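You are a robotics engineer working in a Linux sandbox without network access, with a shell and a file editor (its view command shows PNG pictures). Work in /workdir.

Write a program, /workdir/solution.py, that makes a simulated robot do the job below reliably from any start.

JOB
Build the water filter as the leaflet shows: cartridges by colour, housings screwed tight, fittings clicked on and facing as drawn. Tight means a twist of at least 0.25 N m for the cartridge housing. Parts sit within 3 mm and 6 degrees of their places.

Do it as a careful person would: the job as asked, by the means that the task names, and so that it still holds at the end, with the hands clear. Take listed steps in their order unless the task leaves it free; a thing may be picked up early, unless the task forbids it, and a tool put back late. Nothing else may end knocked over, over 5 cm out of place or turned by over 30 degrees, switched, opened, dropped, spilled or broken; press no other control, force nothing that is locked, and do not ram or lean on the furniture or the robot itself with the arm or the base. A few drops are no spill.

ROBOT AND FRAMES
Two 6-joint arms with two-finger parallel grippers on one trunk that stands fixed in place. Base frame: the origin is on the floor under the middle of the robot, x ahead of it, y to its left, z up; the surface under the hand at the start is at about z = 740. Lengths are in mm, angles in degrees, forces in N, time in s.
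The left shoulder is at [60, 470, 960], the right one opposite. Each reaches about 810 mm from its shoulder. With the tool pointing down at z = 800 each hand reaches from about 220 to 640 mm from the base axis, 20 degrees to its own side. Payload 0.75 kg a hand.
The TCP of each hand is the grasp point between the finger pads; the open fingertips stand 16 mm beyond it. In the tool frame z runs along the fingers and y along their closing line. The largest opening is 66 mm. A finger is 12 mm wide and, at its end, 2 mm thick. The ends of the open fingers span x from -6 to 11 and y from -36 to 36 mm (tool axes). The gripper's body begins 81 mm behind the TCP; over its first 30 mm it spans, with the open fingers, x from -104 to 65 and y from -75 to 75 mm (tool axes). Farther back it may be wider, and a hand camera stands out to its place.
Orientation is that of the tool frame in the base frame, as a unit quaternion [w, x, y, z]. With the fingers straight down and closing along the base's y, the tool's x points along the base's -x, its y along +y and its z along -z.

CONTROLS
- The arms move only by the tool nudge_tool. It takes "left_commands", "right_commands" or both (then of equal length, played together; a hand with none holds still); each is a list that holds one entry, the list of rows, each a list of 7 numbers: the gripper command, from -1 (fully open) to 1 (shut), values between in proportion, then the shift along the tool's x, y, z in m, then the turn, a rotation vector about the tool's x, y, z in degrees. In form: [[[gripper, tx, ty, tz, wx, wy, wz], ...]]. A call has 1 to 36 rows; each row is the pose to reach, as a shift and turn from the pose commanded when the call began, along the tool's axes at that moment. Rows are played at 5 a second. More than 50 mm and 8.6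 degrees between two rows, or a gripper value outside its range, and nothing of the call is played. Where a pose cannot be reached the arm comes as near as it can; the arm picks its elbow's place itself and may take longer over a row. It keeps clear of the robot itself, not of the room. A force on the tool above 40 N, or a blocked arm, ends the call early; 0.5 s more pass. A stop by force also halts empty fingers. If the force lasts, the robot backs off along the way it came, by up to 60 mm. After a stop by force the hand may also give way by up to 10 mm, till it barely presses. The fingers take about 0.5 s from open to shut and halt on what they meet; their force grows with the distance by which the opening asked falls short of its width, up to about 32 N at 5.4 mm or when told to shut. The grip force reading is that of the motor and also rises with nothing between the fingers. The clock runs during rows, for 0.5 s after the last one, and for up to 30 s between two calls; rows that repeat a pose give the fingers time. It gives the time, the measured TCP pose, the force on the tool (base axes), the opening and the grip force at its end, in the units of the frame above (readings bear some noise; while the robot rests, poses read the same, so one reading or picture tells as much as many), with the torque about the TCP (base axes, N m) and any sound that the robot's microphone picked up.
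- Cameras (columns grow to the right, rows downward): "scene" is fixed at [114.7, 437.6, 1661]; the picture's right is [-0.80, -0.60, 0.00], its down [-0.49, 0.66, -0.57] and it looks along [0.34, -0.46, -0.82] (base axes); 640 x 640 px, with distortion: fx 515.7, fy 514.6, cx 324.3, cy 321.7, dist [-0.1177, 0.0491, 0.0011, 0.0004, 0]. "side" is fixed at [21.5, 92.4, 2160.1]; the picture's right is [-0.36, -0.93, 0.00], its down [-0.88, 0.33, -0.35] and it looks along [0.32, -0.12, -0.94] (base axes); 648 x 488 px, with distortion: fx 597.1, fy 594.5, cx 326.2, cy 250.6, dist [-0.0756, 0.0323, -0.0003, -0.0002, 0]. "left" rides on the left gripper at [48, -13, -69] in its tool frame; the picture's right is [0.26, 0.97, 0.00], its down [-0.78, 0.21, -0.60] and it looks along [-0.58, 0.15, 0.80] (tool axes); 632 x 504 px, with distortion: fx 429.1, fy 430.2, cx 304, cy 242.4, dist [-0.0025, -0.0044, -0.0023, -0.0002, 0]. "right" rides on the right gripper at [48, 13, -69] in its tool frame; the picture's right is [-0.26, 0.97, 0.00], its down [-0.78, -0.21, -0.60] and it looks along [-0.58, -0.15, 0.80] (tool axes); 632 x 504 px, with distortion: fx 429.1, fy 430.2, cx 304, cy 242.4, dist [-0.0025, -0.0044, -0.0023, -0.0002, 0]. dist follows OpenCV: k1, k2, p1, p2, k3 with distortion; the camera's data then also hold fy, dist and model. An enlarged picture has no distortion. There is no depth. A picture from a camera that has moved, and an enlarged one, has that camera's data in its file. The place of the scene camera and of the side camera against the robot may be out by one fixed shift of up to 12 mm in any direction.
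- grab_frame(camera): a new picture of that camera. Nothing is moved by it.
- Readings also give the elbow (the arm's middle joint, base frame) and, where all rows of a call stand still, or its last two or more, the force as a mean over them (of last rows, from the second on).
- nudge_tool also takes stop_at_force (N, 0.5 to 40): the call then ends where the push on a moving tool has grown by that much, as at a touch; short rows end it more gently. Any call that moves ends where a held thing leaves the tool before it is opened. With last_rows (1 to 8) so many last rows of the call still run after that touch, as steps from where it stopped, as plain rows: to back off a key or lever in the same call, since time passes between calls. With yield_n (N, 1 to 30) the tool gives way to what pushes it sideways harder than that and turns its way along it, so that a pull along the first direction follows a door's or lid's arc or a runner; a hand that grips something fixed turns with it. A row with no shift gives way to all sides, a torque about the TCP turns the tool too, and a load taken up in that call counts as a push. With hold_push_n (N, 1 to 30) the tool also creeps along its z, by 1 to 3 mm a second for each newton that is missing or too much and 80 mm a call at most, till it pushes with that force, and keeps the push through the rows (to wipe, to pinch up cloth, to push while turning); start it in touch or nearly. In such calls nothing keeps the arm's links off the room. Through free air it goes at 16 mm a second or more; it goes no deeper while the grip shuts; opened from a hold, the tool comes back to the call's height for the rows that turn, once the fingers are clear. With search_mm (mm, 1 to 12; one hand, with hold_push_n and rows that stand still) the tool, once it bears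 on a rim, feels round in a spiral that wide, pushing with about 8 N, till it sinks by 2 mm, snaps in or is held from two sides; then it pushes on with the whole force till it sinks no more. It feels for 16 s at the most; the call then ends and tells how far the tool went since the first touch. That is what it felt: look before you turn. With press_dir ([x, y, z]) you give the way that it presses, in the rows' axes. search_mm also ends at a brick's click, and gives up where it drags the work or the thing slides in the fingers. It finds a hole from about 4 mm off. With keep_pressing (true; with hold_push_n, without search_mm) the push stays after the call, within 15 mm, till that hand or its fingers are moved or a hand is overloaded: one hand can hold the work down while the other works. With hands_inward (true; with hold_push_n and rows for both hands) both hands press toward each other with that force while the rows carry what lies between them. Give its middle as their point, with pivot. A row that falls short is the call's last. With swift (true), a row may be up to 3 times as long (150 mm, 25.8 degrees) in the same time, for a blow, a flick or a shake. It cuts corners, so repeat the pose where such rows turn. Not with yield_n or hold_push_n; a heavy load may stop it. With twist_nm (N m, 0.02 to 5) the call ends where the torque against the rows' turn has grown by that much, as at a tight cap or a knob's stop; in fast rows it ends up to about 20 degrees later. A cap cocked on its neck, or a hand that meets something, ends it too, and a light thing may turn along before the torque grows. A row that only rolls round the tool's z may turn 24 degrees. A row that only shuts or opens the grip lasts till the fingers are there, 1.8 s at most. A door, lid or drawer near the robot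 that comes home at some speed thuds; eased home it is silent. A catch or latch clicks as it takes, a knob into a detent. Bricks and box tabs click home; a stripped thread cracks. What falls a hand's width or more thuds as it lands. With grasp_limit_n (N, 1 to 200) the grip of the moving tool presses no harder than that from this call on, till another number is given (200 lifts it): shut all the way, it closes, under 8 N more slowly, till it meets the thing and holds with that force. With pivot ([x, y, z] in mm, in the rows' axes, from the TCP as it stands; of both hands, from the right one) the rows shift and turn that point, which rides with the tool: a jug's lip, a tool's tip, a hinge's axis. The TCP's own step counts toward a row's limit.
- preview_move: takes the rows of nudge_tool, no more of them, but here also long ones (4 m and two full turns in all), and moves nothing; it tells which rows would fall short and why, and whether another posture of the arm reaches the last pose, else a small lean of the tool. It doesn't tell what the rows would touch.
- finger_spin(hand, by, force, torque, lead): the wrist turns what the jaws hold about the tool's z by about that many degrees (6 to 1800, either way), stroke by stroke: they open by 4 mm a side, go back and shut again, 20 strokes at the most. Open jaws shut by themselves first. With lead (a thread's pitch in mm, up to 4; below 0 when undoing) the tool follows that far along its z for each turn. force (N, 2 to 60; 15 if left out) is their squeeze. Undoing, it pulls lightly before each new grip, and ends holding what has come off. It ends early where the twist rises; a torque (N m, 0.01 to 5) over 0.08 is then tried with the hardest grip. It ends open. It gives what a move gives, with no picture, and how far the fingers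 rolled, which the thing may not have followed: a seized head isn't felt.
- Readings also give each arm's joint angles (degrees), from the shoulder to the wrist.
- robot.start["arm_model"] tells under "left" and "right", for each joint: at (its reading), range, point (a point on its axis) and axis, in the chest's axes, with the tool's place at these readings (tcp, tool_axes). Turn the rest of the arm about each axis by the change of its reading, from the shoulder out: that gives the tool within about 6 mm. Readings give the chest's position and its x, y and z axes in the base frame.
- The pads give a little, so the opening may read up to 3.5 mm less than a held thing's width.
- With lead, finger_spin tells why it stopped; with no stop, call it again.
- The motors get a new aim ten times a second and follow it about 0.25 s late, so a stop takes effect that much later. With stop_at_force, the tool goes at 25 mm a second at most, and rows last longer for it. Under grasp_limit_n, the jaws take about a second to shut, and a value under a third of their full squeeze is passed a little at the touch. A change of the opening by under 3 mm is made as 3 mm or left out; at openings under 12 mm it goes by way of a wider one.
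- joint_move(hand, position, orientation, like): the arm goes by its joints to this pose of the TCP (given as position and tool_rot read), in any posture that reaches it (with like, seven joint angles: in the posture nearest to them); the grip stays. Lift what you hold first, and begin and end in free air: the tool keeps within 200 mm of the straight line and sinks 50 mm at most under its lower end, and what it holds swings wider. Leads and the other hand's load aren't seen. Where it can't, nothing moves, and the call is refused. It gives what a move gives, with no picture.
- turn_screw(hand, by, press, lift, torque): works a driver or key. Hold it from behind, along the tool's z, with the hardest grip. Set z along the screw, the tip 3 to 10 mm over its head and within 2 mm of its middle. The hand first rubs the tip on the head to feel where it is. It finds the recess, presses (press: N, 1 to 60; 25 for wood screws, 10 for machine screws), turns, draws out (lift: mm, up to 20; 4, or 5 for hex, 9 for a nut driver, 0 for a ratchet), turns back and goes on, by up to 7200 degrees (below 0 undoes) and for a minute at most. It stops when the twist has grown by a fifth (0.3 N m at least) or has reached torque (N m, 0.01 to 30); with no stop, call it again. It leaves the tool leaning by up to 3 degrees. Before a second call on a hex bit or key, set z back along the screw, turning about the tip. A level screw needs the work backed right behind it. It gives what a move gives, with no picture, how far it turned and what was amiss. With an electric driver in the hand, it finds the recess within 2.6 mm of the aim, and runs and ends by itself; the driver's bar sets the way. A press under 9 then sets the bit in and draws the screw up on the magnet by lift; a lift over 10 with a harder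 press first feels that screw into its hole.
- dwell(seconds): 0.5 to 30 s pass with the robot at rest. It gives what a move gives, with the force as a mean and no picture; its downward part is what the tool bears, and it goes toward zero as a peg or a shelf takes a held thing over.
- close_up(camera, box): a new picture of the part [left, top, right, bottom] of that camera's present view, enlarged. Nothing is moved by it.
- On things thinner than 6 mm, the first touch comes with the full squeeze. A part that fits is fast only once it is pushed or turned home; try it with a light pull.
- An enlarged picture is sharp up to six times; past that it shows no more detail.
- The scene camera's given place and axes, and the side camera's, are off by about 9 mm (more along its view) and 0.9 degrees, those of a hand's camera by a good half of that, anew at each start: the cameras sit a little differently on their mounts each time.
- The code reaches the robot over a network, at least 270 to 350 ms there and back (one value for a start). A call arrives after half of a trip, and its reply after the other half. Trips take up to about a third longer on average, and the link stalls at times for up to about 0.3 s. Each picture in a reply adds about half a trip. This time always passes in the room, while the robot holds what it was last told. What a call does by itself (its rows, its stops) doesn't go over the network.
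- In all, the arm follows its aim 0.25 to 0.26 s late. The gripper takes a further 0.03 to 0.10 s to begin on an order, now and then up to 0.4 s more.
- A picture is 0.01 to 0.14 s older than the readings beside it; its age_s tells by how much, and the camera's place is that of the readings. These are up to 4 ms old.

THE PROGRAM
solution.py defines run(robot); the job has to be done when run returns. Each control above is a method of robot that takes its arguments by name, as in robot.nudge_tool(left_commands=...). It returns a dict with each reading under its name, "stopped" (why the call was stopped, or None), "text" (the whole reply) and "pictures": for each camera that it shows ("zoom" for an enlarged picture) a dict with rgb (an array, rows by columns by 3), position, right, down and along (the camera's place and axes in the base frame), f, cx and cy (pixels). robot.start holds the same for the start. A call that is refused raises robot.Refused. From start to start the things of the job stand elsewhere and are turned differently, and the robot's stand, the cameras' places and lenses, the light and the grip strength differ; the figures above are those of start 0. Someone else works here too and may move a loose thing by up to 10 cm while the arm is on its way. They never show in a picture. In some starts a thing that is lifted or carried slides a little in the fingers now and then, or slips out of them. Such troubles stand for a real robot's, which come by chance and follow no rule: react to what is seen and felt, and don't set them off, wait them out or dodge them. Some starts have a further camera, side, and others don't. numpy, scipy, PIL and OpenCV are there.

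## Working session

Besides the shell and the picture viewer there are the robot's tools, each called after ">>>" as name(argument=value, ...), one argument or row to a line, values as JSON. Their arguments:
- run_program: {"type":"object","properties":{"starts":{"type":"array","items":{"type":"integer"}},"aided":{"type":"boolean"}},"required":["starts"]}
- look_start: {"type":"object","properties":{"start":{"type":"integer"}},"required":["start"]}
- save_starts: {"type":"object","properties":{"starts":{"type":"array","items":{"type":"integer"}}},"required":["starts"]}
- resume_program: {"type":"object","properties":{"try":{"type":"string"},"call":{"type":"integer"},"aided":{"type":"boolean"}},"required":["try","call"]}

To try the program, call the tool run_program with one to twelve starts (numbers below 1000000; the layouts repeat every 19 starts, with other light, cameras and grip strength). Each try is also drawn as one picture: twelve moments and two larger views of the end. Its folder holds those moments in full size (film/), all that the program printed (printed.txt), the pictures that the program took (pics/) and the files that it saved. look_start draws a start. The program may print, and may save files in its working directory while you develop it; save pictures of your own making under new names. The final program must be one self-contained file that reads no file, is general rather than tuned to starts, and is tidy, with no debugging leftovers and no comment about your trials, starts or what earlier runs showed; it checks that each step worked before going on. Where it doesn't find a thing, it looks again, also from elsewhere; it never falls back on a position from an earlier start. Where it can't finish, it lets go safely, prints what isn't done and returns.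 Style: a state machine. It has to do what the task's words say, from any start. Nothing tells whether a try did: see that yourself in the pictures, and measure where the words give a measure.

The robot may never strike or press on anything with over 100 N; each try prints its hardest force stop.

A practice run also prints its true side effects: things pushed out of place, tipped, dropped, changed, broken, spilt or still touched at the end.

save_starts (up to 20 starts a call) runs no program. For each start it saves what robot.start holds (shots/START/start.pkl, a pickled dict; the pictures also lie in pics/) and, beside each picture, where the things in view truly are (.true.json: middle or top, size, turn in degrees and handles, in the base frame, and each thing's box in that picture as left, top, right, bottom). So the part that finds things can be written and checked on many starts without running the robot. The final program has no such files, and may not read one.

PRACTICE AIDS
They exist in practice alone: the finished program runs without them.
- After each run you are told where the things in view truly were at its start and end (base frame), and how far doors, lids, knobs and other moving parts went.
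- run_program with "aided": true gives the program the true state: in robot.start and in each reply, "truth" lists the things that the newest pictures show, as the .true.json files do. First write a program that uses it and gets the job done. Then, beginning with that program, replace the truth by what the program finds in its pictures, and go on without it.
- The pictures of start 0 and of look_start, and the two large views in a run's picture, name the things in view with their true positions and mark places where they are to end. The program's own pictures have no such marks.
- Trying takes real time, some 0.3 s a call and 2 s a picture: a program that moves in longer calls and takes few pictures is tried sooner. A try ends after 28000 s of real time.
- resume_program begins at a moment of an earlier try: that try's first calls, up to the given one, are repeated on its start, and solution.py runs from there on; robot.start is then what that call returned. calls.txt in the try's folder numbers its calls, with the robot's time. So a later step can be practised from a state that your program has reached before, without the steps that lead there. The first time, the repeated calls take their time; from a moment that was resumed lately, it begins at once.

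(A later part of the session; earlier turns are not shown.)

```bash
cd /workdir && cat src/j_skills.py
```

```text
# ---------------------------------------------------------------- skills

PARK = np.array([0, -50, 125, 0, 90, 0.0])
SURVEY = np.array([[19, 21, 72, -46, 95, -109], [7, 24, 59, -23, 102, -57], [-2, 4, 84, -11, 113, -24],
                   [-14, 9, 81, 27, 89, 102], [11, 17, 74, 27, 57, 95], [19, -11, 113, 45, 53, 82],
                   [42, 20, 66, 24, 99, 53], [20, 6, 88, 27, 103, 10]], float)
HELD = np.array([1.5] * 3 + [2.0] * 3)
SWAYING = np.array([1.0] * 3 + [0.25] * 3)
SLIPPED = np.array([0.2] * 3 + [0.1] * 3)
SEATED = np.array([0.3] * 3 + [0.5, 0.5, 0.1])
FIXED = np.array([0.4, 0.4, 1, 8, 8, 4])
PECKS = np.vstack([np.zeros((4, 3)), round_z(0, 120, 240, 60, 180, 300) * 1.5])
SQUEEZE = {"seal": 10.0}
TIGHT = 0.38


def ascent(hand, q, level):
    """Joint readings on the way straight up to a level, the wrist kept as it is."""
    path = [q]
    while (rise := level - forward(hand, path[-1])[2, 3]) > 3 and len(path) < 20:
        J = jacobian(hand, path[-1])[:3, :3]
        step = np.linalg.solve(J.T @ J + 0.01 * np.eye(3), J[2] * min(rise, 25))
        path.append(np.r_[np.clip(path[-1][:3] + step, *JOINT_RANGE[:3].T), q[3:]])
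    return path


class Worker:
    """What the robot does with one arm at a time, while the other is parked."""

    def __init__(self, robot):
        self.rig, self.world = Rig(robot), World()
        self.arms = list(self.rig.arms.values())
        self.load = self.hold = self.gripped = None
        self.scene_known = False

    # Getting about

    def use(self, arm):
        if arm is not self.arm:
            self.travel(PARK)
            self.arm = arm

    def travel(self, goal):
        """Goes to joint readings: up, across at the lowest level that is clear, and down."""
        arm, hand = self.arm, self.arm.hand
        if joint_margin(goal) < -4:
            raise Mishap("a pose is out of reach")
        cloud = hand_cloud(hand, round(arm.width))[0]
        if self.load:
            cloud = np.vstack([cloud, apply(inverse(self.hold), self.load.shape.cloud)])
        terrain, routes = Terrain(self.world), []
        for level in np.arange(TABLE + 40, TABLE + 400, 25):
            up, down = ascent(hand, arm.q, level), ascent(hand, goal, level)
            across = np.linspace(up[-1], down[-1], int(stride(hand, up[-1], down[-1], 15)) + 2)
            gap = min(terrain.gap(apply(arm.tool_at(across), cloud), 3).min(), forearm_gap(hand, across, terrain).min())
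            routes.append((gap - 0.01 * level, up[1:] + down[::-1]))
            if gap > 25:
                break
        arm.follow(max(routes, key=lambda route: route[0])[1])

    def look_from(self, postures):
        views = []
        for q in postures:
            self.travel(q)
            views.append(self.arm.look())
        return views

    def look_round(self, point, count):
        """Pictures of a place from as different sides as the arm can get to."""
        arm, terrain = self.arm, Terrain(self.world)
        q = viewpoints(arm, point, [250, 320], [10, 25, 40, 52])
        tools = arm.tool_at(q)
        q = q[(tools[:, 2, 3] > TABLE + 165) & (tools[:, 0, 3] < 600) & (q[:, 2] < 138) & (q[:, 4] > 20)
              & (abs(q[:, 3]) < 100) & (abs(q[:, 5]) < 130)]
        q = q[terrain.gap(apply(arm.tool_at(q), arm.shape.cloud[::5]), 3).min(1, initial=99) > 25]
        chosen, tour = [], [arm.q]
        for _ in range(min(count, len(q))):
            apart = np.min([norm((q - other) * [2, 2, 1.5, 1, 1, 0.6]) for other in chosen or tour], 0)
            chosen.append(q[apart.argmax() if chosen else apart.argmin()])
        while chosen:
            tour.append(chosen.pop(np.argmin([abs(other - tour[-1]).max() for other in chosen])))
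        return self.look_from(tour[1:])

    # Looking closely

    def view_load(self):
        """A picture of the load. The faucet's thin, mirroring tube is better seen from afar, unless the arm hides it."""
        if self.load.kind == "faucet" and self.scene_known:
            view = self.rig.overlook(apply(self.load_pose, Z * 50), 120)
            outline = Outline(view, self.load.shape, self.load_pose, self.world.others())
            if len(outline) > 0.3 * outline.whole:
                return view
        return self.arm.look()

    def observe(self, thing, expected):
        """The pose of a loose thing that should rest before the hand's camera."""
        views, others, kind = [self.arm.look()], self.world.others(thing), thing.kind
        fit = judge(views, kind, expected, others)
        if fit.quality < 0.7:
            floor = np.r_[apply(expected, thing.shape.centre)[:2], apply(expected, thing.shape.cloud)[:, 2].min()]
            starts = [(expected, range(-30, 31, 6))] + [(shifted(rest, floor), range(0, 360, 10)) for rest in RESTS[kind]]
            other = best(judge(views, kind, T, others, 25, (0,) if kind in ROUND and abs(T[2, 2]) > 0.99 else turns)
                         for T, turns in starts)
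            fit = other if other.quality > fit.quality + 0.08 else fit
            fit = rocked(views, kind, fit, others)
        thing.pose = fit.pose if fit.quality > 0.45 else None
        if thing.pose is None:
            raise Mishap(f"the {kind} is not where it was")
        return fit.pose

    def regard_load(self, view):
        """Finds how the load sits in the fingers: as it was gripped, unless it has clearly slid."""
        shape, tool, others = self.load.shape, self.arm.tool, self.world.others()
        grip, anchor = apply(self.gripped, TIP / 2), tool @ inverse(self.gripped)
        fit = fit_pose([view], shape, self.load_pose, SWAYING if view.far else HELD, others, anchor=anchor, pivot=grip)
        if view.far:
            starts = [moved(anchor, np.r_[view.pose[:3, :2] @ shift, turn], apply(anchor, grip))
                      for shift in ((0, 0), (3, 0), (-3, 0), (0, 3), (0, -3)) for turn in (0 * Z, *np.eye(3) * 6, *np.eye(3) * -6)]
            fit = max([fit, *(fit_pose([view], shape, T, SWAYING, others, anchor=anchor, pivot=grip) for T in starts)],
                      key=lambda fit: fit.quality - 0.012 * norm(difference(anchor, fit.pose, grip)))
        elif fit.quality < (0.4 if self.load.kind == "faucet" else 0.7):
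            slips = [moved(np.eye(4), np.array([x, 0, z, 0, turn, 0.0]), TIP / 2)
                     for x, z, turn in product((-5, 0, 5), (-4, 0, 4), (-15, 0, 15))]
            slid = best(fit_pose([view], shape, tool @ slip @ inverse(self.hold), SLIPPED, others, pivot=grip) for slip in slips)
            if slid.quality > fit.quality + 0.15 and (self.load.kind != "faucet" or slid.quality > 0.7):
                fit, self.gripped = slid, inverse(slid.pose) @ tool
        if fit.quality > 0.4:
            self.hold = inverse(fit.pose) @ tool
        elif fit.seen > 0.4:
            raise Mishap(f"the {self.load.kind} is not seen in the fingers")

    def regard_host(self, view, host):
        """The pose, as this view has it, of the base or of another thing that takes a part."""
        others = self.world.others(host) + ([(self.load.shape, self.load_pose)] if self.load else [])
        fit = fit_pose([view], host.shape, host.pose, FIXED, others, reach=5)
        if fit.quality < 0.55 and fit.seen < 0.15:
            return host.pose
        if fit.quality < 0.55:
            starts = search([view], host.shape, host.pose, 25, range(-6, 7, 2), others)
            pushed = best(fit_pose([view], host.shape, T, FIXED / 4, others) for _, T in starts)
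            fit = pushed if pushed.quality > fit.quality + 0.15 else fit
        if fit.quality < 0.35:
            host.pose = None if host.kind == "stand" else host.pose
            raise Mishap(f"the {host.kind} is not where it was")
        shift = norm(apply(fit.pose, host.shape.cloud) - apply(host.pose, host.shape.cloud)).max()
        if host is self.world.base and shift > 2.5:
            self.world.move_base(fit.pose)
        elif host.kind == "stand" and shift > 4:
            host.pose = levelled(fit.pose, TABLE)
        return fit.pose

    def inspect(self, views, thing, wanted, released):
        """The fit of a part that has been let go, and whether it sits as wanted."""
        others = self.world.others(thing)
        fit = fit_pose(views, thing.shape, wanted, SEATED, others)
        if fit.quality < 0.75:
            askew = [moved(wanted, np.r_[0, 0, 7, tilt * 15], wanted[:3, 3]) for tilt in round_z(*range(0, 360, 45))]
            other = best(fit_pose(views, thing.shape, T, SLIPPED / 4, others) for T in (released, *askew))
            fit = other if other.quality > fit.quality + 0.15 else fit
        miss = norm(difference(wanted, fit.pose)[:3])
        return fit, fit.quality > 0.45 and miss < 2.4 and angle(wanted[:3, 2], fit.pose[:3, 2]) < 5

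    def line_up(self, host, local):
        """Looks at the load and at its host; returns the pose that the load is to get."""
        view = self.view_load()
        self.regard_load(view)
        return self.regard_host(view, host) @ local

    # Handling

    @property
    def load_pose(self):
        return self.arm.tool @ inverse(self.hold)

    def height_over(self, target):
        return self.load_pose[2, 3] - target[2, 3]

    def bring(self, target, shift, within=(1.5, 2)):
        self.arm.settle(shifted(target, shift) @ self.hold, inverse(self.hold)[:3, 3], within)

    def lower(self, target, height, force=0.0):
        self.arm.glide(shifted(target, Z * height) @ self.hold, free=False, push=-Z * force)

    def pick(self, thing, transfer):
        self.use(transfer.arm)
        arm = self.arm
        self.rig.clicked = False
        arm.jaws(transfer.opening)
        self.travel(arm.joints(transfer.source @ transfer.hold @ pose(-Z * BACK)))
        source = self.observe(thing, transfer.source)
        change = difference(transfer.source, source, thing.shape.centre)
        if norm(change[:3]) > 7 or norm(change[3:]) > 9:
            return False
        tool = source @ transfer.hold
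        arm.settle(tool @ pose(-Z * BACK / 2), within=(2.5, 4), way=tool[:3, 2])
        arm.settle(tool, within=(1.6, 1.2), way=tool[:3, 2])
        arm.jaws(0, SQUEEZE.get(thing.kind, 200.0), 6)
        if not -4.5 < arm.width - transfer.width < 3:
            self.let_go(transfer.opening)
            raise Mishap(f"the fingers missed the {thing.kind}")
        offset = inverse(transfer.hold) @ inverse(source) @ arm.tool
        self.hold = self.gripped = transfer.hold @ pose(-Y * offset[1, 3]) @ offset
        self.load, thing.pose = thing, None
        if thing.travel and source[2, 2] > 0.99:
            arm.glide(levelled(source, source[2, 3] + 2) @ self.hold, free=False)
        arm.glide(shifted(arm.tool, Z * (thing.travel + 25)))
        thing.travel = 0.0
        self.regard_load(self.view_load())
        return True

    def let_go(self, opening):
        arm = self.arm
        if self.load:
            self.load.pose, self.load = self.load_pose, None
        arm.jaws(opening, rows=4)
        arm.glide(arm.tool @ pose(-Z * BACK))

    def back_off(self):
        """Lets go of whatever is between the fingers; a load that hangs in the air is lowered first."""
        arm = self.arm
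        if self.load:
            drop = Terrain(self.world).gap(apply(self.load_pose, self.load.shape.cloud), 0).min()
            arm.glide(shifted(arm.tool, -Z * max(drop - 3, 0)), free=False)
        if self.load or arm.tool[2, 3] < TABLE + 160:
            lost = self.load
            self.let_go(min(arm.width + 12, OPEN))
            if lost:
                lost.pose = None

    def carry(self, transfer):
        """Brings the load over its place; returns the pose chosen there."""
        terrain = Terrain(self.world, transfer.places.host)
        places = Places([transfer.poses], transfer.places.travel)
        holds = np.array([self.hold, transfer.hold])
        actual, planned = places.costs(self.arm, holds, np.full(2, transfer.opening), terrain)[0].T
        tools = transfer.poses @ self.hold
        cost = np.minimum(actual, planned + 2 + posture_cost(self.arm, tools)
                          + posture_cost(self.arm, shifted(tools, Z * (places.travel + 25))))
        if cost.min() == np.inf:
            raise Mishap(f"the {self.load.kind} sits badly in the fingers")
        target = transfer.poses[cost.argmin()]
        self.travel(self.arm.joints(shifted(target, Z * (places.travel + 25)) @ self.hold))
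        return target

    def set_down(self, target):
        self.regard_load(self.view_load())
        self.bring(target, Z * 6, (3, 3))
        self.lower(target, -3)
        self.arm.relax()

    def sink(self, target):
        """Lowers the load bit by bit till it rests on something; returns its height over the target."""
        height = self.height_over(target)
        while height > -2 and self.height_over(target) < height + 3.2:
            height = max(height - 5.5, -2)
            self.lower(target, height)
        return self.height_over(target)

    def insert(self, host, local, travel, entry):
        """Lowers the load onto or into its host; it is clear of it at travel, and fits closely below entry."""
        target = self.line_up(host, local)
        for height in sorted({travel, entry}, reverse=True):
            self.bring(target, Z * (height + 6))
            target = self.line_up(host, local)
        inside = entry / 2 if self.load.kind in CLICKING else min(4, 0.55 * entry)
        for count, peck in enumerate(PECKS):
            self.bring(target, peck + Z * (entry + 3.5), (1.8, 1.8))
            if self.sink(shifted(target, peck)) > entry - 3 and count % 3 == 2:
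                self.arm.seek()
                if self.height_over(target) < entry - 3:
                    self.sink(target)
            if self.height_over(target) < inside:
                return target
            if self.load.kind == "faucet":
                felt = shifted(self.load_pose, Z * np.clip(entry + 0.5 - self.height_over(target), -3, 3))
                self.hold = inverse(felt) @ self.arm.tool
            self.arm.glide(shifted(target, Z * (entry + 7)) @ self.hold)
            self.gripped = self.hold
            target = self.line_up(host, local)
        raise Mishap(f"the {self.load.kind} does not go on")

    def push_home(self, target, forces):
        """Pushes with one force after the other till the load clicks; the fingers may slide down on it."""
        target = pose(np.r_[self.load_pose[:2, 3], target[2, 3]], target[:3, :3])
        for force in forces:
            if not self.rig.clicked:
                self.lower(target, min(self.height_over(target) - 1, -3), force)

    def poise_seal(self, local):
        """Holds the seal level over its boss, the inner fingertip just clear of the boss's top."""
        base = self.world.base
        self.bring(self.line_up(base, local), Z * 16)
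        target = self.line_up(base, local)
        lowest = apply(target @ self.hold, fingers_shape(6).cloud)[:, 2].min()
        self.arm.settle(shifted(target, Z * (TABLE + DECK + 15.6 - lowest)) @ self.hold, inverse(self.hold)[:3, 3],
                        (0.8, 1.8), tries=8)

    def press_seal(self, place, R):
        """Comes down with a finger on each side of the boss and presses the seal onto the deck."""
        arm = self.arm
        arm.jaws(48)
        tool = pose(place[:3, 3] - R @ TIP, R)
        self.travel(arm.joints(shifted(tool, Z * 50)))
        arm.settle(shifted(tool, Z * 36), within=(3, 4))
        arm.settle(shifted(tool, Z * 25), within=(1.5, 3))
        arm.glide(shifted(tool, Z * 5), free=False)
        arm.glide(arm.tool @ pose(-Z * BACK))

    def best_stroke(self, housing):
        """The arm and the tool poses of a long and easy clockwise stroke on a housing's cap."""
        holds = grasps("housing")[0] @ pose(X * TIP[0])
        holds = holds[(holds[:, 2, 3] > 90) & (holds[:, 2, 2] < -0.6)]
        poses = equivalents("housing", housing.pose)[::-1]
        terrain, options = Terrain(self.world, housing), []
        for arm, count in product(self.arms, (19, 13, 10, 7, 5)):
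            windows = (np.arange(len(poses))[:, None] + np.arange(count)) % len(poses)
            cost = Places([poses]).costs(arm, holds, np.full(len(holds), OPEN), terrain)[0][windows].max(1)
            q = arm.joints(poses[:, None] @ holds)[windows]
            cost[~(abs(np.diff(q, axis=1)).max((1, 3)) < 25)] = np.inf
            start, hold = np.unravel_index(cost.argmin(), cost.shape)
            options.append((cost.min() + 25 / count + 0.5 * (arm is not self.arm), arm, poses[windows[start]] @ holds[hold]))
        cost, arm, tools = min(options, key=lambda option: option[0])
        if cost == np.inf:
            raise Mishap("no arm can turn the housing")
        return arm, inverse(housing.pose) @ tools

    def screw(self, housing):
        """Turns a housing stroke by stroke; tells whether it has come tight."""
        arm, stroke = self.best_stroke(housing)
        self.use(arm)
        arm.jaws(OPEN)
        self.travel(arm.joints(housing.pose @ stroke[0] @ pose(-Z * BACK)))
        place = levelled(self.regard_host(arm.look(), housing), housing.pose[2, 3] + 3)
        arm.settle(place @ stroke[0] @ pose(-Z * BACK / 2), within=(1.5, 3))
        twists, tight = [], False
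        for turned_so_far in range(0, 1200, 10 * len(stroke) - 10):
            arm.settle(place @ stroke[0], within=(1.2, 2))
            arm.jaws(0, rows=5)
            if abs(arm.width - 55) > 4:
                raise Mishap("the fingers missed the housing")
            place = self.centred(place)
            tools = place @ stroke
            done, tight = self.turn(tools, 3 if turned_so_far < 450 else 1, twists)
            arm.relax()
            place = self.centred(place)
            arm.jaws(OPEN)
            if tight:
                break
            arm.follow(arm.joints(place @ stroke[done::-1]))
        arm.glide(arm.tool @ pose(-Z * BACK))
        return tight

    def centred(self, place):
        """A place moved to midway between the shut fingers."""
        tool = self.arm.tool
        across = unit(tool[:3, 1] * [1, 1, 0])
        return shifted(place, across * np.clip((tool[:3, 3] - place[:3, 3]) @ across, -3, 3))

    def turn(self, tools, pace, twists):
        """One stroke, so many poses at a time, under a light push. The twist is measured against that
        of the free thread; returns the last pose reached and whether the twist was that of a tight one."""
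        path = [moved(a, difference(a, b) * share, a[:3, 3]) for a, b in zip(tools, tools[1:]) for share in (0.5, 1)]
        for first in range(0, len(path), 2 * pace):
            self.arm.follow(self.arm.joints(np.array(path[first:first + 2 * pace])), push=-Z * 3)
            twists.append(self.arm.torque[2])
            over = np.array(twists[-3:]) - min(np.median(twists), 0.2)
            if over[-1] > TIGHT or (len(over) == 3 and over.min() > 0.75 * TIGHT):
                return first // 2, True
        return len(tools) - 1, False
```

```bash
cd /workdir && cat src/k_job.py src/i_planner.py
```

```text
# ---------------------------------------------------------------- the job

class Seat:
    """Where a kind of thing belongs on the base. It is let go so far above that; from there, it is clear
    of its host at travel and fits it closely below entry."""

    def __init__(self, step, kind, place, height, travel, above=0.0, entry=None):
        self.step, self.kind, self.travel, self.above = step, kind, travel, above
        self.entry = travel if entry is None else entry
        self.local = pose([*place, height])
        self.thing = None

    def pose(self, base):
        return base @ self.local

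    def goal(self, base):
        return Places([equivalents(self.kind, shifted(self.pose(base), Z * self.above))], self.travel)


def leaflet(base):
    """The seats in the order of the leaflet's steps; within a step, the farthest first."""
    stations = [(x, 0) for x in STATIONS.values()]
    seats = [*(Seat(2, "seal", place, DECK, 0, 19) for place in stations),
             *(Seat(3, name, (x, 0), DECK + 14.6, 16.2) for name, x in STATIONS.items()),
             *(Seat(4, "plug", place, DECK + 89.6, 9.8) for place in stations),
             *(Seat(5, "housing", place, DECK + 4.5, 101, 4, 6.1) for place in stations),
             Seat(6, "strainer", INLET, DECK + 1.5, 13.3),
             Seat(7, "gauge", GAUGE_PIN, DECK, 15.8), Seat(7, "elbow", INLET, DECK, 23.4),
             Seat(8, "collar", CAP_PIN, DECK, 23.8), Seat(8, "collar", TAP_PIN, DECK, 23.8),
             Seat(9, "cap", CAP_PIN, DECK + 9, 14.8), Seat(9, "faucet", TAP_PIN, DECK + 9, 14.8)]
    return sorted(seats, key=lambda seat: (seat.step, -norm(seat.pose(base)[:3, 3] - list(SHOULDER.values())).min()))


PUSHES = {"plug": (5,), "faucet": (12, 17, 21) + (24,) * 7, **dict.fromkeys(("gauge", "elbow", "cap"), (12, 17, 22, 27))}
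TALL = {*STATIONS, "plug", "housing", "gauge", "faucet"}
LOOKOUTS = ((330, 130), (330, 430), (580, 500), (620, 200))
PATIENCE = 10


class Job:
    """The state machine: each state is a method that returns the next one."""

    def __init__(self, robot):
        self.worker = Worker(robot)
        self.world = self.worker.world
        self.seats = []
        self.seat = self.goal = self.thing = self.transfer = self.target = None
        self.last_place, self.sought = None, set()
        self.mishaps = self.searches = self.presses = 0

    def run(self):
        state = self.survey
        while state:
            try:
                state = state()
            except Mishap as mishap:
                print(f"Setback: {mishap}.")
                self.mishaps += 1
                state = self.recover if self.mishaps < PATIENCE + 3 else None
        self.report()

    def report(self):
        undone = [f"step {seat.step}: {seat.kind}" for seat in self.seats if not seat.thing]
        if not self.seats:
            print("Not done: the base was not found, so nothing is built.")
        else:
            print("Not done: " + ", ".join(undone) + "." if undone else "The water filter is built.")

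    # Finding things

    def survey(self):
        """Finds the base, learns the errors of the arms from it, and finds all other things."""
        worker, world = self.worker, self.world
        for arm in worker.arms:
            arm.follow([PARK])
        views = []
        for arm in worker.arms:
            worker.use(arm)
            views += worker.look_from(SURVEY)
        world.base.pose = spot_base(views)
        if world.base.pose is None:
            raise Mishap("the base is not seen")
        for arm in worker.arms[::-1]:
            worker.use(arm)
            place = world.base.pose[:3, 3]
            views += worker.look_round(place + unit(SHOULDER[arm.hand] - place) * [50, 50, 0] + Z * DECK, 8)
        base, _ = calibrate(worker.rig.arms, views, world.base.pose)
        world.move_base(base)
        world.find(views)
        worker.travel(PARK)
        worker.scene_known = calibrate_scene(worker.rig, world.base.pose, world.others(world.base))
        self.seats = leaflet(world.base.pose)
        return self.choose

    def search(self):
        """Looks for what is missing round the place of the last work; the next time, over the whole table."""
        worker, world = self.worker, self.world
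        self.searches += 1 if self.last_place is not None else 2
        views = worker.look_round(self.last_place, 4) if self.last_place is not None else []
        if self.searches > 1:
            for arm in sorted(worker.arms, key=lambda arm: arm is not worker.arm):
                worker.use(arm)
                for x, y in LOOKOUTS:
                    views += worker.look_round(np.array([x, y * np.sign(SHOULDER[arm.hand][1]), TABLE]), 3)
                views += worker.look_from(SURVEY if self.searches > 2 else [])
        world.locate_base(views)
        world.review(views)
        world.find(views, True, 0.48 if self.searches > 1 else 0.62)
        if self.searches > 1:
            self.sought = world.missing()
            if any(thing.kind == self.seat.kind for thing in self.sought):
                raise Mishap(f"the {self.seat.kind} is not found")
        return self.choose

    def locate(self):
        """Looks at the base again after something that may have pushed it."""
        self.world.locate_base(self.worker.look_round(self.world.base.centre, 2))
        return self.choose

    # Choosing the next move

    @property
    def waiting(self):
        return [seat for seat in self.seats if not seat.thing]

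    def choose(self):
        """Takes the next seat of the leaflet and plans the next move for it."""
        world = self.world
        if not self.waiting or self.mishaps >= PATIENCE:
            return self.finish
        self.seat = self.waiting[0]
        self.goal = self.seat.goal(world.base.pose)
        for thing in world.of("housing"):
            if thing.seat is self.seat:
                self.thing = thing
                return self.tighten
        things = [thing for thing in world.of(self.seat.kind) if not thing.seat]
        if world.missing() - (self.sought - set(things)):
            return self.search
        things = [thing for thing in things if norm(thing.pose[:2, 3] - self.goal.poses[0, 0, :2, 3]) < 35] or things
        bare = [thing for thing in things if not world.covers(thing)]
        options = self.rescues() or self.moves(bare) or self.clearings(things) or self.moves(things)
        if not options:
            things[0].pose = None
            raise Mishap(f"there is no way to move the {self.seat.kind}")
        self.thing, self.transfer = min(options, key=lambda option: option[1].cost)
        return self.pick

    def moves(self, things):
        plans = [(thing, plan(self.worker.arms, self.world, thing, self.goal, Terrain(self.world, thing))) for thing in things]
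        return [(thing, transfer) for thing, transfer in plans if transfer]

    def put_aside(self, thing, away_from=None):
        """The move, if any, that brings a thing to where it can wait for its turn."""
        world, base, waiting = self.world, self.world.base.pose, self.waiting
        turn = [seat.kind for seat in waiting].index(thing.kind)
        ahead = Terrain(world, thing, more=[(SHAPES[seat.kind], seat.pose(base)) for seat in waiting[:turn]])
        transfer = plan(self.worker.arms, world, thing, waiting[turn].goal(base), Terrain(world, thing), ahead, away_from)
        return [(thing, transfer)] if transfer else []

    def rescues(self):
        """The move of a thing behind the base that the next part would shut off."""
        world, seat = self.world, self.seat
        if seat.kind in TALL:
            terrains = [Terrain(world, *world.loose(), more=more)
                        for more in ((), [(SHAPES[seat.kind], seat.pose(world.base.pose))])]
            for thing in world.loose():
                if thing.centre[0] > world.base.pose[0, 3] and any(later.kind == thing.kind for later in self.waiting[1:]):
                    now, then = (pick_cost(self.worker.arms, thing, terrain).min() for terrain in terrains)
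                    if then > now + 1.5 and (options := self.put_aside((world.covers(thing) or [thing])[0])):
                        return options
        return []

    def clearings(self, things):
        """The move of a loose thing that is in the way of those wanted."""
        world = self.world
        for thing in things:
            near = sorted(world.loose(thing), key=lambda other: norm(other.centre - thing.centre))[:3]
            for other in world.covers(thing) or near:
                if plan(self.worker.arms, world, thing, self.goal, Terrain(world, thing, other)):
                    if options := self.put_aside(other, thing.centre):
                        return options
        return []

    # Moving a thing

    @property
    def clicked(self):
        return self.worker.rig.clicked and self.thing.kind in CLICKING and self.transfer.places is self.goal

    def pick(self):
        self.last_place, self.target = self.thing.centre, None
        return self.carry if self.worker.pick(self.thing, self.transfer) else self.choose

    def carry(self):
        self.target = self.worker.carry(self.transfer)
        self.last_place = self.target[:3, 3]
        return self.mount if self.transfer.places is self.goal else self.set_down

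    def set_down(self):
        worker, places = self.worker, self.transfer.places
        if places.host:
            local = inverse(places.host.pose) @ self.target
            self.target = worker.insert(places.host, local, places.travel, places.travel) @ LEANING
            worker.arm.relax()
        else:
            worker.set_down(self.target)
        worker.let_go(self.transfer.opening)
        self.thing.travel = places.travel
        worker.observe(self.thing, self.target)
        return self.choose

    def mount(self):
        worker, seat, base = self.worker, self.seat, self.world.base
        local = inverse(base.pose) @ self.target
        self.presses = 0
        if seat.kind == "seal":
            worker.poise_seal(local)
        else:
            target = worker.insert(base, local, seat.travel, seat.entry)
            if seat.kind in CLICKING:
                target = worker.line_up(base, local)
            worker.push_home(target, PUSHES.get(seat.kind, ()))
        return self.release

    def release(self):
        if self.seat.kind != "seal":
            self.worker.arm.relax()
        self.worker.let_go(self.transfer.opening)
        if self.seat.kind != "housing":
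            return self.check
        self.thing.seat, self.thing.pose = self.seat, self.seat.pose(self.world.base.pose)
        return self.tighten

    def tighten(self):
        if not self.worker.screw(self.thing):
            self.thing.seat, self.thing.pose, self.thing.travel = None, None, self.seat.travel
            raise Mishap("the housing does not get tight")
        self.accept()
        return self.locate

    def press(self):
        self.presses += 1
        self.worker.press_seal(self.seat.pose(self.world.base.pose), (self.target @ self.worker.hold)[:3, :3])
        return self.check

    def check(self):
        """Looks whether the part sits in its place; in doubt, from other sides too."""
        worker, world, thing, seat = self.worker, self.world, self.thing, self.seat
        released, thing.pose = thing.pose, seat.pose(world.base.pose)
        if self.clicked:
            self.accept()
            return self.locate
        view = worker.arm.look()
        fit, sits = worker.inspect([view], thing, seat.pose(worker.regard_host(view, world.base)), released)
        if not sits and (fit.quality < 0.85 or thing.kind != "seal"):
            views = worker.look_round(thing.centre, 3)
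            world.locate_base(views)
            fit, sits = worker.inspect(views, thing, seat.pose(world.base.pose), released)
        if sits and thing.kind not in CLICKING:
            self.accept()
            return self.choose
        thing.pose, thing.travel = (fit.pose if fit.quality > 0.45 else None), seat.travel
        if thing.kind == "seal" and thing.pose is not None and self.presses < 3:
            return self.press
        raise Mishap(f"the {thing.kind} does not sit right")

    def accept(self):
        self.thing.seat, self.seat.thing = self.seat, self.thing
        self.thing.pose = self.seat.pose(self.world.base.pose)
        self.mishaps = self.searches = 0

    # Ending a move that went wrong, and the job

    def recover(self):
        """Frees the hand; a load that it still has is put down on the table."""
        worker, transfer = self.worker, self.transfer
        worker.arm.relax()
        if worker.load and worker.arm.width < 0.6 * transfer.width:
            self.last_place, worker.load = np.r_[worker.load_pose[:2, 3], TABLE], None
        if worker.load and self.clicked:
            return self.release
        if worker.load and self.mishaps <= PATIENCE:
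            if self.target is not None:
                rise = transfer.places.travel + 25 - worker.height_over(self.target)
                worker.arm.glide(shifted(worker.arm.tool, Z * np.clip(rise, 0, 125)))
            self.target = None
            if option := refuge(worker.arm, self.world, worker.load, worker.hold, transfer.width, transfer.opening):
                self.transfer = option
                return self.carry
        worker.back_off()
        return self.locate if self.seats else self.survey if self.mishaps < 3 else self.finish

    def finish(self):
        self.worker.travel(PARK)


def run(robot):
    Job(robot).run()


# ---------------------------------------------------------------- planning

BACK = 45.0
BULGES = np.array([[-104, 0, -120], [68, 0, -85], [0, 76, -85], [0, -76, -85]])


# Where a thing may be gripped: point, closing lines, width, depth on the pads, cost.
SITES = {
    **{name: [((0, 0, 73), [Y], 36, 6, 0), ((0, 0, 46), [Y], 36, 6, 0.6)] for name in STATIONS},
    "housing": [((0, 0, 100), [Y], 55, 6, 0), ((0, 0, 58), [Y], 50.5, 6, 0.3), ((0, 0, 58), [Y], 50.5, 12, 0.9),
                ((0, 0, 8), [Y], 55.4, 8, 0.7)],
    "seal": [((0, 24.8, 2.3), [Y], 6, 10.5, 0), ((0, 24.8, 2.3), [Y], 6, 13.5, 1.5)],
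    "plug": [((0, 0, 15.5), [Y], 22.8, 12.5, 0), ((0, 0, 17), [Y], 22.8, 13, 0.5)],
    "strainer": [((0, 0, 18), [Y], 19.6, 12.5, 0), ((0, 0, 19.5), [Y], 19.6, 13, 0.5)],
    "cap": [((0, 0, 14), [Y], 29, 9, 0)],
    "collar": [((0, 0, 5.5), [Y], 35.6, 12.5, 0), ((0, 0, 7), [Y], 35.6, 13, 0.5)],
    "gauge": [((0, 0, 45), [X], 42, 10.5, 0), ((0, 0, 47), [Y], 16.2, 8, 0), ((0, 0, 10), round_z(), 26, 10, 0.6),
              ((0, 0, 45), round_y(-50, -35, -18, 18, 35, 50), 42, 11.5, 0.5)],
    "elbow": [((0, 0, 29), round_z(60, 75, 90, 105, 120), 31, 8, 0), ((-8, 0, 33.8), [X], 47.3, 12.5, 0.8),
              ((0, 0, 13), round_z(), 31, 10, 0.4), ((0, 0, 22), [Z], 44, 10, 0.8)],
    "faucet": [((0, 0, 52), round_z(), 10.8, 11.5, 0.1), ((0, 0, 80), round_z(), 10.8, 12, 0.2),
               ((0, 0, 17), round_z(), 32, 9, 0), ((33, 0, 124.8), [Z], 10.8, 12.5, 2.5)],
}
STOPOVER_RESTS = {"housing": [0, 1], "gauge": [0, 1], "elbow": [0, 1, 2], "faucet": [1, 2], "strainer": [0, 1],
                  **{name: [0, 1] for name in STATIONS}}


@lru_cache(None)
def hand_cloud(hand, opening):
    """Points on a hand, and for each the margin that it has to keep."""
    solids = hand_shape(hand, opening).solids
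    points = np.vstack([solid.surface(7.0 if index < 2 else 18.0) for index, solid in enumerate(solids)])
    points = points[(points[:, 2] > -25) | (np.arange(len(points)) % 3 == 0) | (points[:, 2] < -74)]
    points = np.random.default_rng(0).permutation(points).astype(np.float32)
    return points, (points[:, 2] < -25).astype(int)


@lru_cache(None)
def grasps(kind):
    """Tool poses in the frame of a thing that the open hand can enter, with width, opening and cost."""
    found = []
    for point, lines, width, depth, cost in SITES[kind]:
        opening = min(round(width) + (8 if kind == "seal" else 12), OPEN)
        points = hand_shape("left", opening).cloud
        points = np.vstack([points[points[:, 2] > -130] - Z * back for back in (0, 12, 25)])
        shut = fingers_shape(round(width) + 4).cloud
        for line, slant, flip in product(lines, range(-180, 180, 5 if kind in ROUND else 10), (0, 180)):
            R = align(Y, line) @ about(1, 180 + slant) @ about(2, flip)
            T = pose(point - R @ [TIP[0], 0, depth], R)
            if SHAPES[kind].distance(apply(T, shut)).min() > 0.5 and SHAPES[kind].distance(apply(T, points)).min() > 2.5:
                found.append((T, width, opening, cost))
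    return tuple(map(np.array, zip(*found)))


def clearance_cost(hand, tools, opening, terrain):
    """The cost of the hand's nearness to things at these poses; infinite where it would touch."""
    points, margins = hand_cloud(hand, opening)
    cost = np.zeros(len(tools))
    for part in (slice(0, 40), slice(40, None)):
        for index in np.array_split(np.flatnonzero(cost < np.inf), len(tools) // 2000 + 1):
            at = apply(tools[index].astype(np.float32), points[part])
            for wider, (least, price) in enumerate((((-2.6, 3), np.inf), ((0.5, 7), 1.2), ((1.5, 14), 0.4))):
                near = (terrain.gap(at, margins[part] + wider) < np.take(least, margins[part])).any(1)
                cost[index[near]] = np.maximum(cost[index[near]], price)
                index, at = index[~near], at[~near]
    return cost


def forearm_gap(hand, q, terrain):
    """How far the forearm stays above the things."""
    _, elbow, wrist, _ = chain(hand, q)
    return terrain.gap(np.linspace(wrist, elbow, 10)[1:7], 3).min(0) - 40


def posture_cost(arm, tools):
    """The cost of the arm's posture at these poses; infinite where it has none."""
    q = arm.joints(tools)
    lean = angle(tools[..., :3, 2], -Z)
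    gaze = angle(tools[..., :3, :3] @ arm.mount[:3, 2], -Z)
    cost = ((lean / 50) ** 2 + (np.maximum(gaze - 60, 0) / 35) ** 2 + (tools[..., 2, 1] / 0.45) ** 2
            + (np.maximum(62 - q[..., 2], 0) / 20) ** 2
            + (np.maximum(28 - q[..., 4], 0) / 12) ** 2 + (np.maximum(12 - joint_margin(q), 0) / 8) ** 2)
    cramped = norm(apply(tools, BULGES) - SHOULDER[arm.hand]).min(-1) < 115
    return np.where((joint_margin(q) > 1.5) & (lean < 95) & ~cramped, cost, np.inf)


def tool_cost(arm, tools, opening, lift, terrain):
    """The cost of working at these poses, coming along the tool and leaving upward or the other way round."""
    cost = posture_cost(arm, tools)
    index = np.flatnonzero(cost < np.inf)
    behind = tools[index] @ pose(-Z * BACK)
    reached = np.minimum(joint_margin(arm.joints(behind)), joint_margin(arm.joints(shifted(tools[index], Z * lift))))
    cost[index[(reached < 0.5) | (forearm_gap(arm.hand, arm.joints(tools[index]), terrain) < 0)]] = np.inf
    for back in (0, BACK):
        index = np.flatnonzero(cost < np.inf)
        cost[index] += clearance_cost(arm.hand, tools[index] @ pose(-Z * back), opening, terrain)
    return cost


class Places:
    """Places for a thing, each with the poses that are as good as one another there."""

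    def __init__(self, poses, travel=0.0, host=None, cost=0.0):
        self.poses, self.travel, self.host, self.cost = np.array(poses), travel, host, cost

    def costs(self, arm, holds, openings, terrain):
        """The cost of each place, pose and hold."""
        cost = np.full((*self.poses.shape[:2], len(holds)), np.inf)
        tilts = (self.poses[0, :, None] @ holds)[..., 2, :3]
        level = ((abs(tilts[..., 1]) < 0.66) & (tilts[..., 2] < 0.1)).any(0)
        for opening in set(openings[level]):
            index = np.flatnonzero(level & (openings == opening))
            tools = self.poses[:, :, None] @ holds[index]
            cost[..., index] = tool_cost(arm, tools.reshape(-1, 4, 4), opening, self.travel + 25,
                                         terrain).reshape(tools.shape[:3])
        return cost


def equivalents(kind, T, step=10):
    """The poses that look like T: a round thing may be turned about its axis."""
    if kind not in ROUND:
        return T[None]
    if abs(T[2, 2]) > 0.9:
        return T @ pose(R=about(2, np.arange(0, 360, step)))
    across = unit(np.cross(Z, T[:3, 2]))
    return pose(T[:3, 3], np.c_[np.cross(across, T[:3, 2]), across, T[:3, 2]] @ about(2, np.arange(-40, 41, 10)))


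def stopovers(world, thing, terrain, away_from=None):
    """Places on the table, or on the stand, where a thing can wait."""
    kind, turns = thing.kind, pose(R=about(2, np.arange(0, 360, 30)))
    room = np.minimum(terrain.room[::2, ::2], world.inland - 25)
    room[(PLACES[..., 0] < 280) | (np.min([norm(PLACES - at[:2]) for at in SHOULDER.values()], 0) > 620)] = 0
    if away_from is not None:
        room[norm(PLACES - away_from[:2]) < 190] = 0
    spots = []
    while room.max() > 25 and len(spots) < 70:
        spots.append(PLACES[np.unravel_index(room.argmax(), room.shape)])
        room[norm(PLACES - spots[-1]) < 35 + 0.1 * abs(spots[-1][1])] = 0
    spots = pose(np.c_[np.reshape(spots, (-1, 2)), np.full(len(spots), TABLE)])
    found = []
    for index in STOPOVER_RESTS.get(kind, [0]):
        poses = shifted(spots[:, None] @ turns @ RESTS[kind][index], Z * 3 * (kind == "seal"))
        points = apply(poses, thing.shape.cloud[::3])
        free = (terrain.room[cells(points, 2)] > 12).all(-1) & (world.inland[cells(points)] > 30).all(-1)
        if kind in ROUND and index == 0:
            poses = [equivalents(kind, T, 20) for T in poses[free.all(1), 0]]
        else:
            poses = poses[free][:, None]
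        if len(poses):
            found.append(Places(poses, cost=0.5 * (index > 0)))
    stand = world.of("stand")[0]
    if kind == "faucet" and stand.pose is not None:
        found.append(Places((levelled(stand.pose, TABLE) @ ON_STAND @ turns)[:, None], STAND_PIN, stand, 1.5))
    return found


class Transfer:
    """One move of a thing: the arm, the hold, the pose it is taken at, and where it goes."""

    def __init__(self, arm, hold, width, opening, source, places, poses, cost):
        self.arm, self.hold, self.width, self.opening = arm, hold, width, opening
        self.source, self.places, self.poses, self.cost = source, places, poses, cost


def refuge(arm, world, thing, hold, width, opening):
    """The transfer that puts a held thing down where that is easiest, or None."""
    terrain, options = Terrain(world), []
    for places in stopovers(world, thing, terrain):
        for rise in (0, 8):
            cost = Places(shifted(places.poses, Z * rise), places.travel).costs(arm, hold[None], np.array([opening]), terrain)
            cost = cost.min((1, 2)) + places.cost + rise
            options.append((cost.min(), places, shifted(places.poses[cost.argmin()], Z * rise)))
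    cost, places, poses = min(options, key=lambda option: option[0], default=(np.inf, None, None))
    return Transfer(arm, hold, width, opening, None, places, poses, cost) if cost < np.inf else None


def pick_cost(arms, thing, terrain):
    """The cost of taking a thing with each of its equivalent poses, each arm and each hold."""
    holds, _, openings, _ = grasps(thing.kind)
    source = Places([equivalents(thing.kind, thing.pose)], thing.travel)
    return np.stack([source.costs(arm, holds, openings, terrain)[0] for arm in arms], 1)


def plan(arms, world, thing, goal, terrain, ahead=None, away_from=None):
    """The first transfer of the cheapest chain that brings a thing to the goal, or None. Given the
    terrain that lies ahead, the thing is only brought to where it can wait for that time."""
    holds, widths, openings, own = grasps(thing.kind)

    def step(places):
        costs = [places.costs(arm, holds, openings, ahead or terrain).min(1) for arm in arms]
        return np.stack(costs, 1) + places.cost + own

    first = pick_cost(arms, thing, terrain)
    if first.min() == np.inf:
        return None
    stops, onward = [goal], step(goal)
    if ahead or (first.min(0) + onward).min() > 4.5:
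        stops += stopovers(world, thing, ahead or terrain, away_from)
        steps = np.concatenate([onward, *map(step, stops[1:])])
        rest = np.r_[0, np.full(len(steps) - 1, np.inf)]
        for _ in range(3):
            rest = np.minimum(rest, 3 + (steps + (steps + rest[:, None, None]).min(0)).min((1, 2)))
        rest[0] = np.inf if ahead else 0
        onward = steps + rest[:, None, None]
    total = first.min(0) + onward
    if total.min() == np.inf:
        return None
    place, hand, hold = np.unravel_index(total.argmin(), total.shape)
    places, poses = [(places, poses) for places in stops for poses in places.poses][place]
    source = equivalents(thing.kind, thing.pose)[first[:, hand, hold].argmin()]
    return Transfer(arms[hand], holds[hold], widths[hold], openings[hold], source, places, poses, total.min())
```

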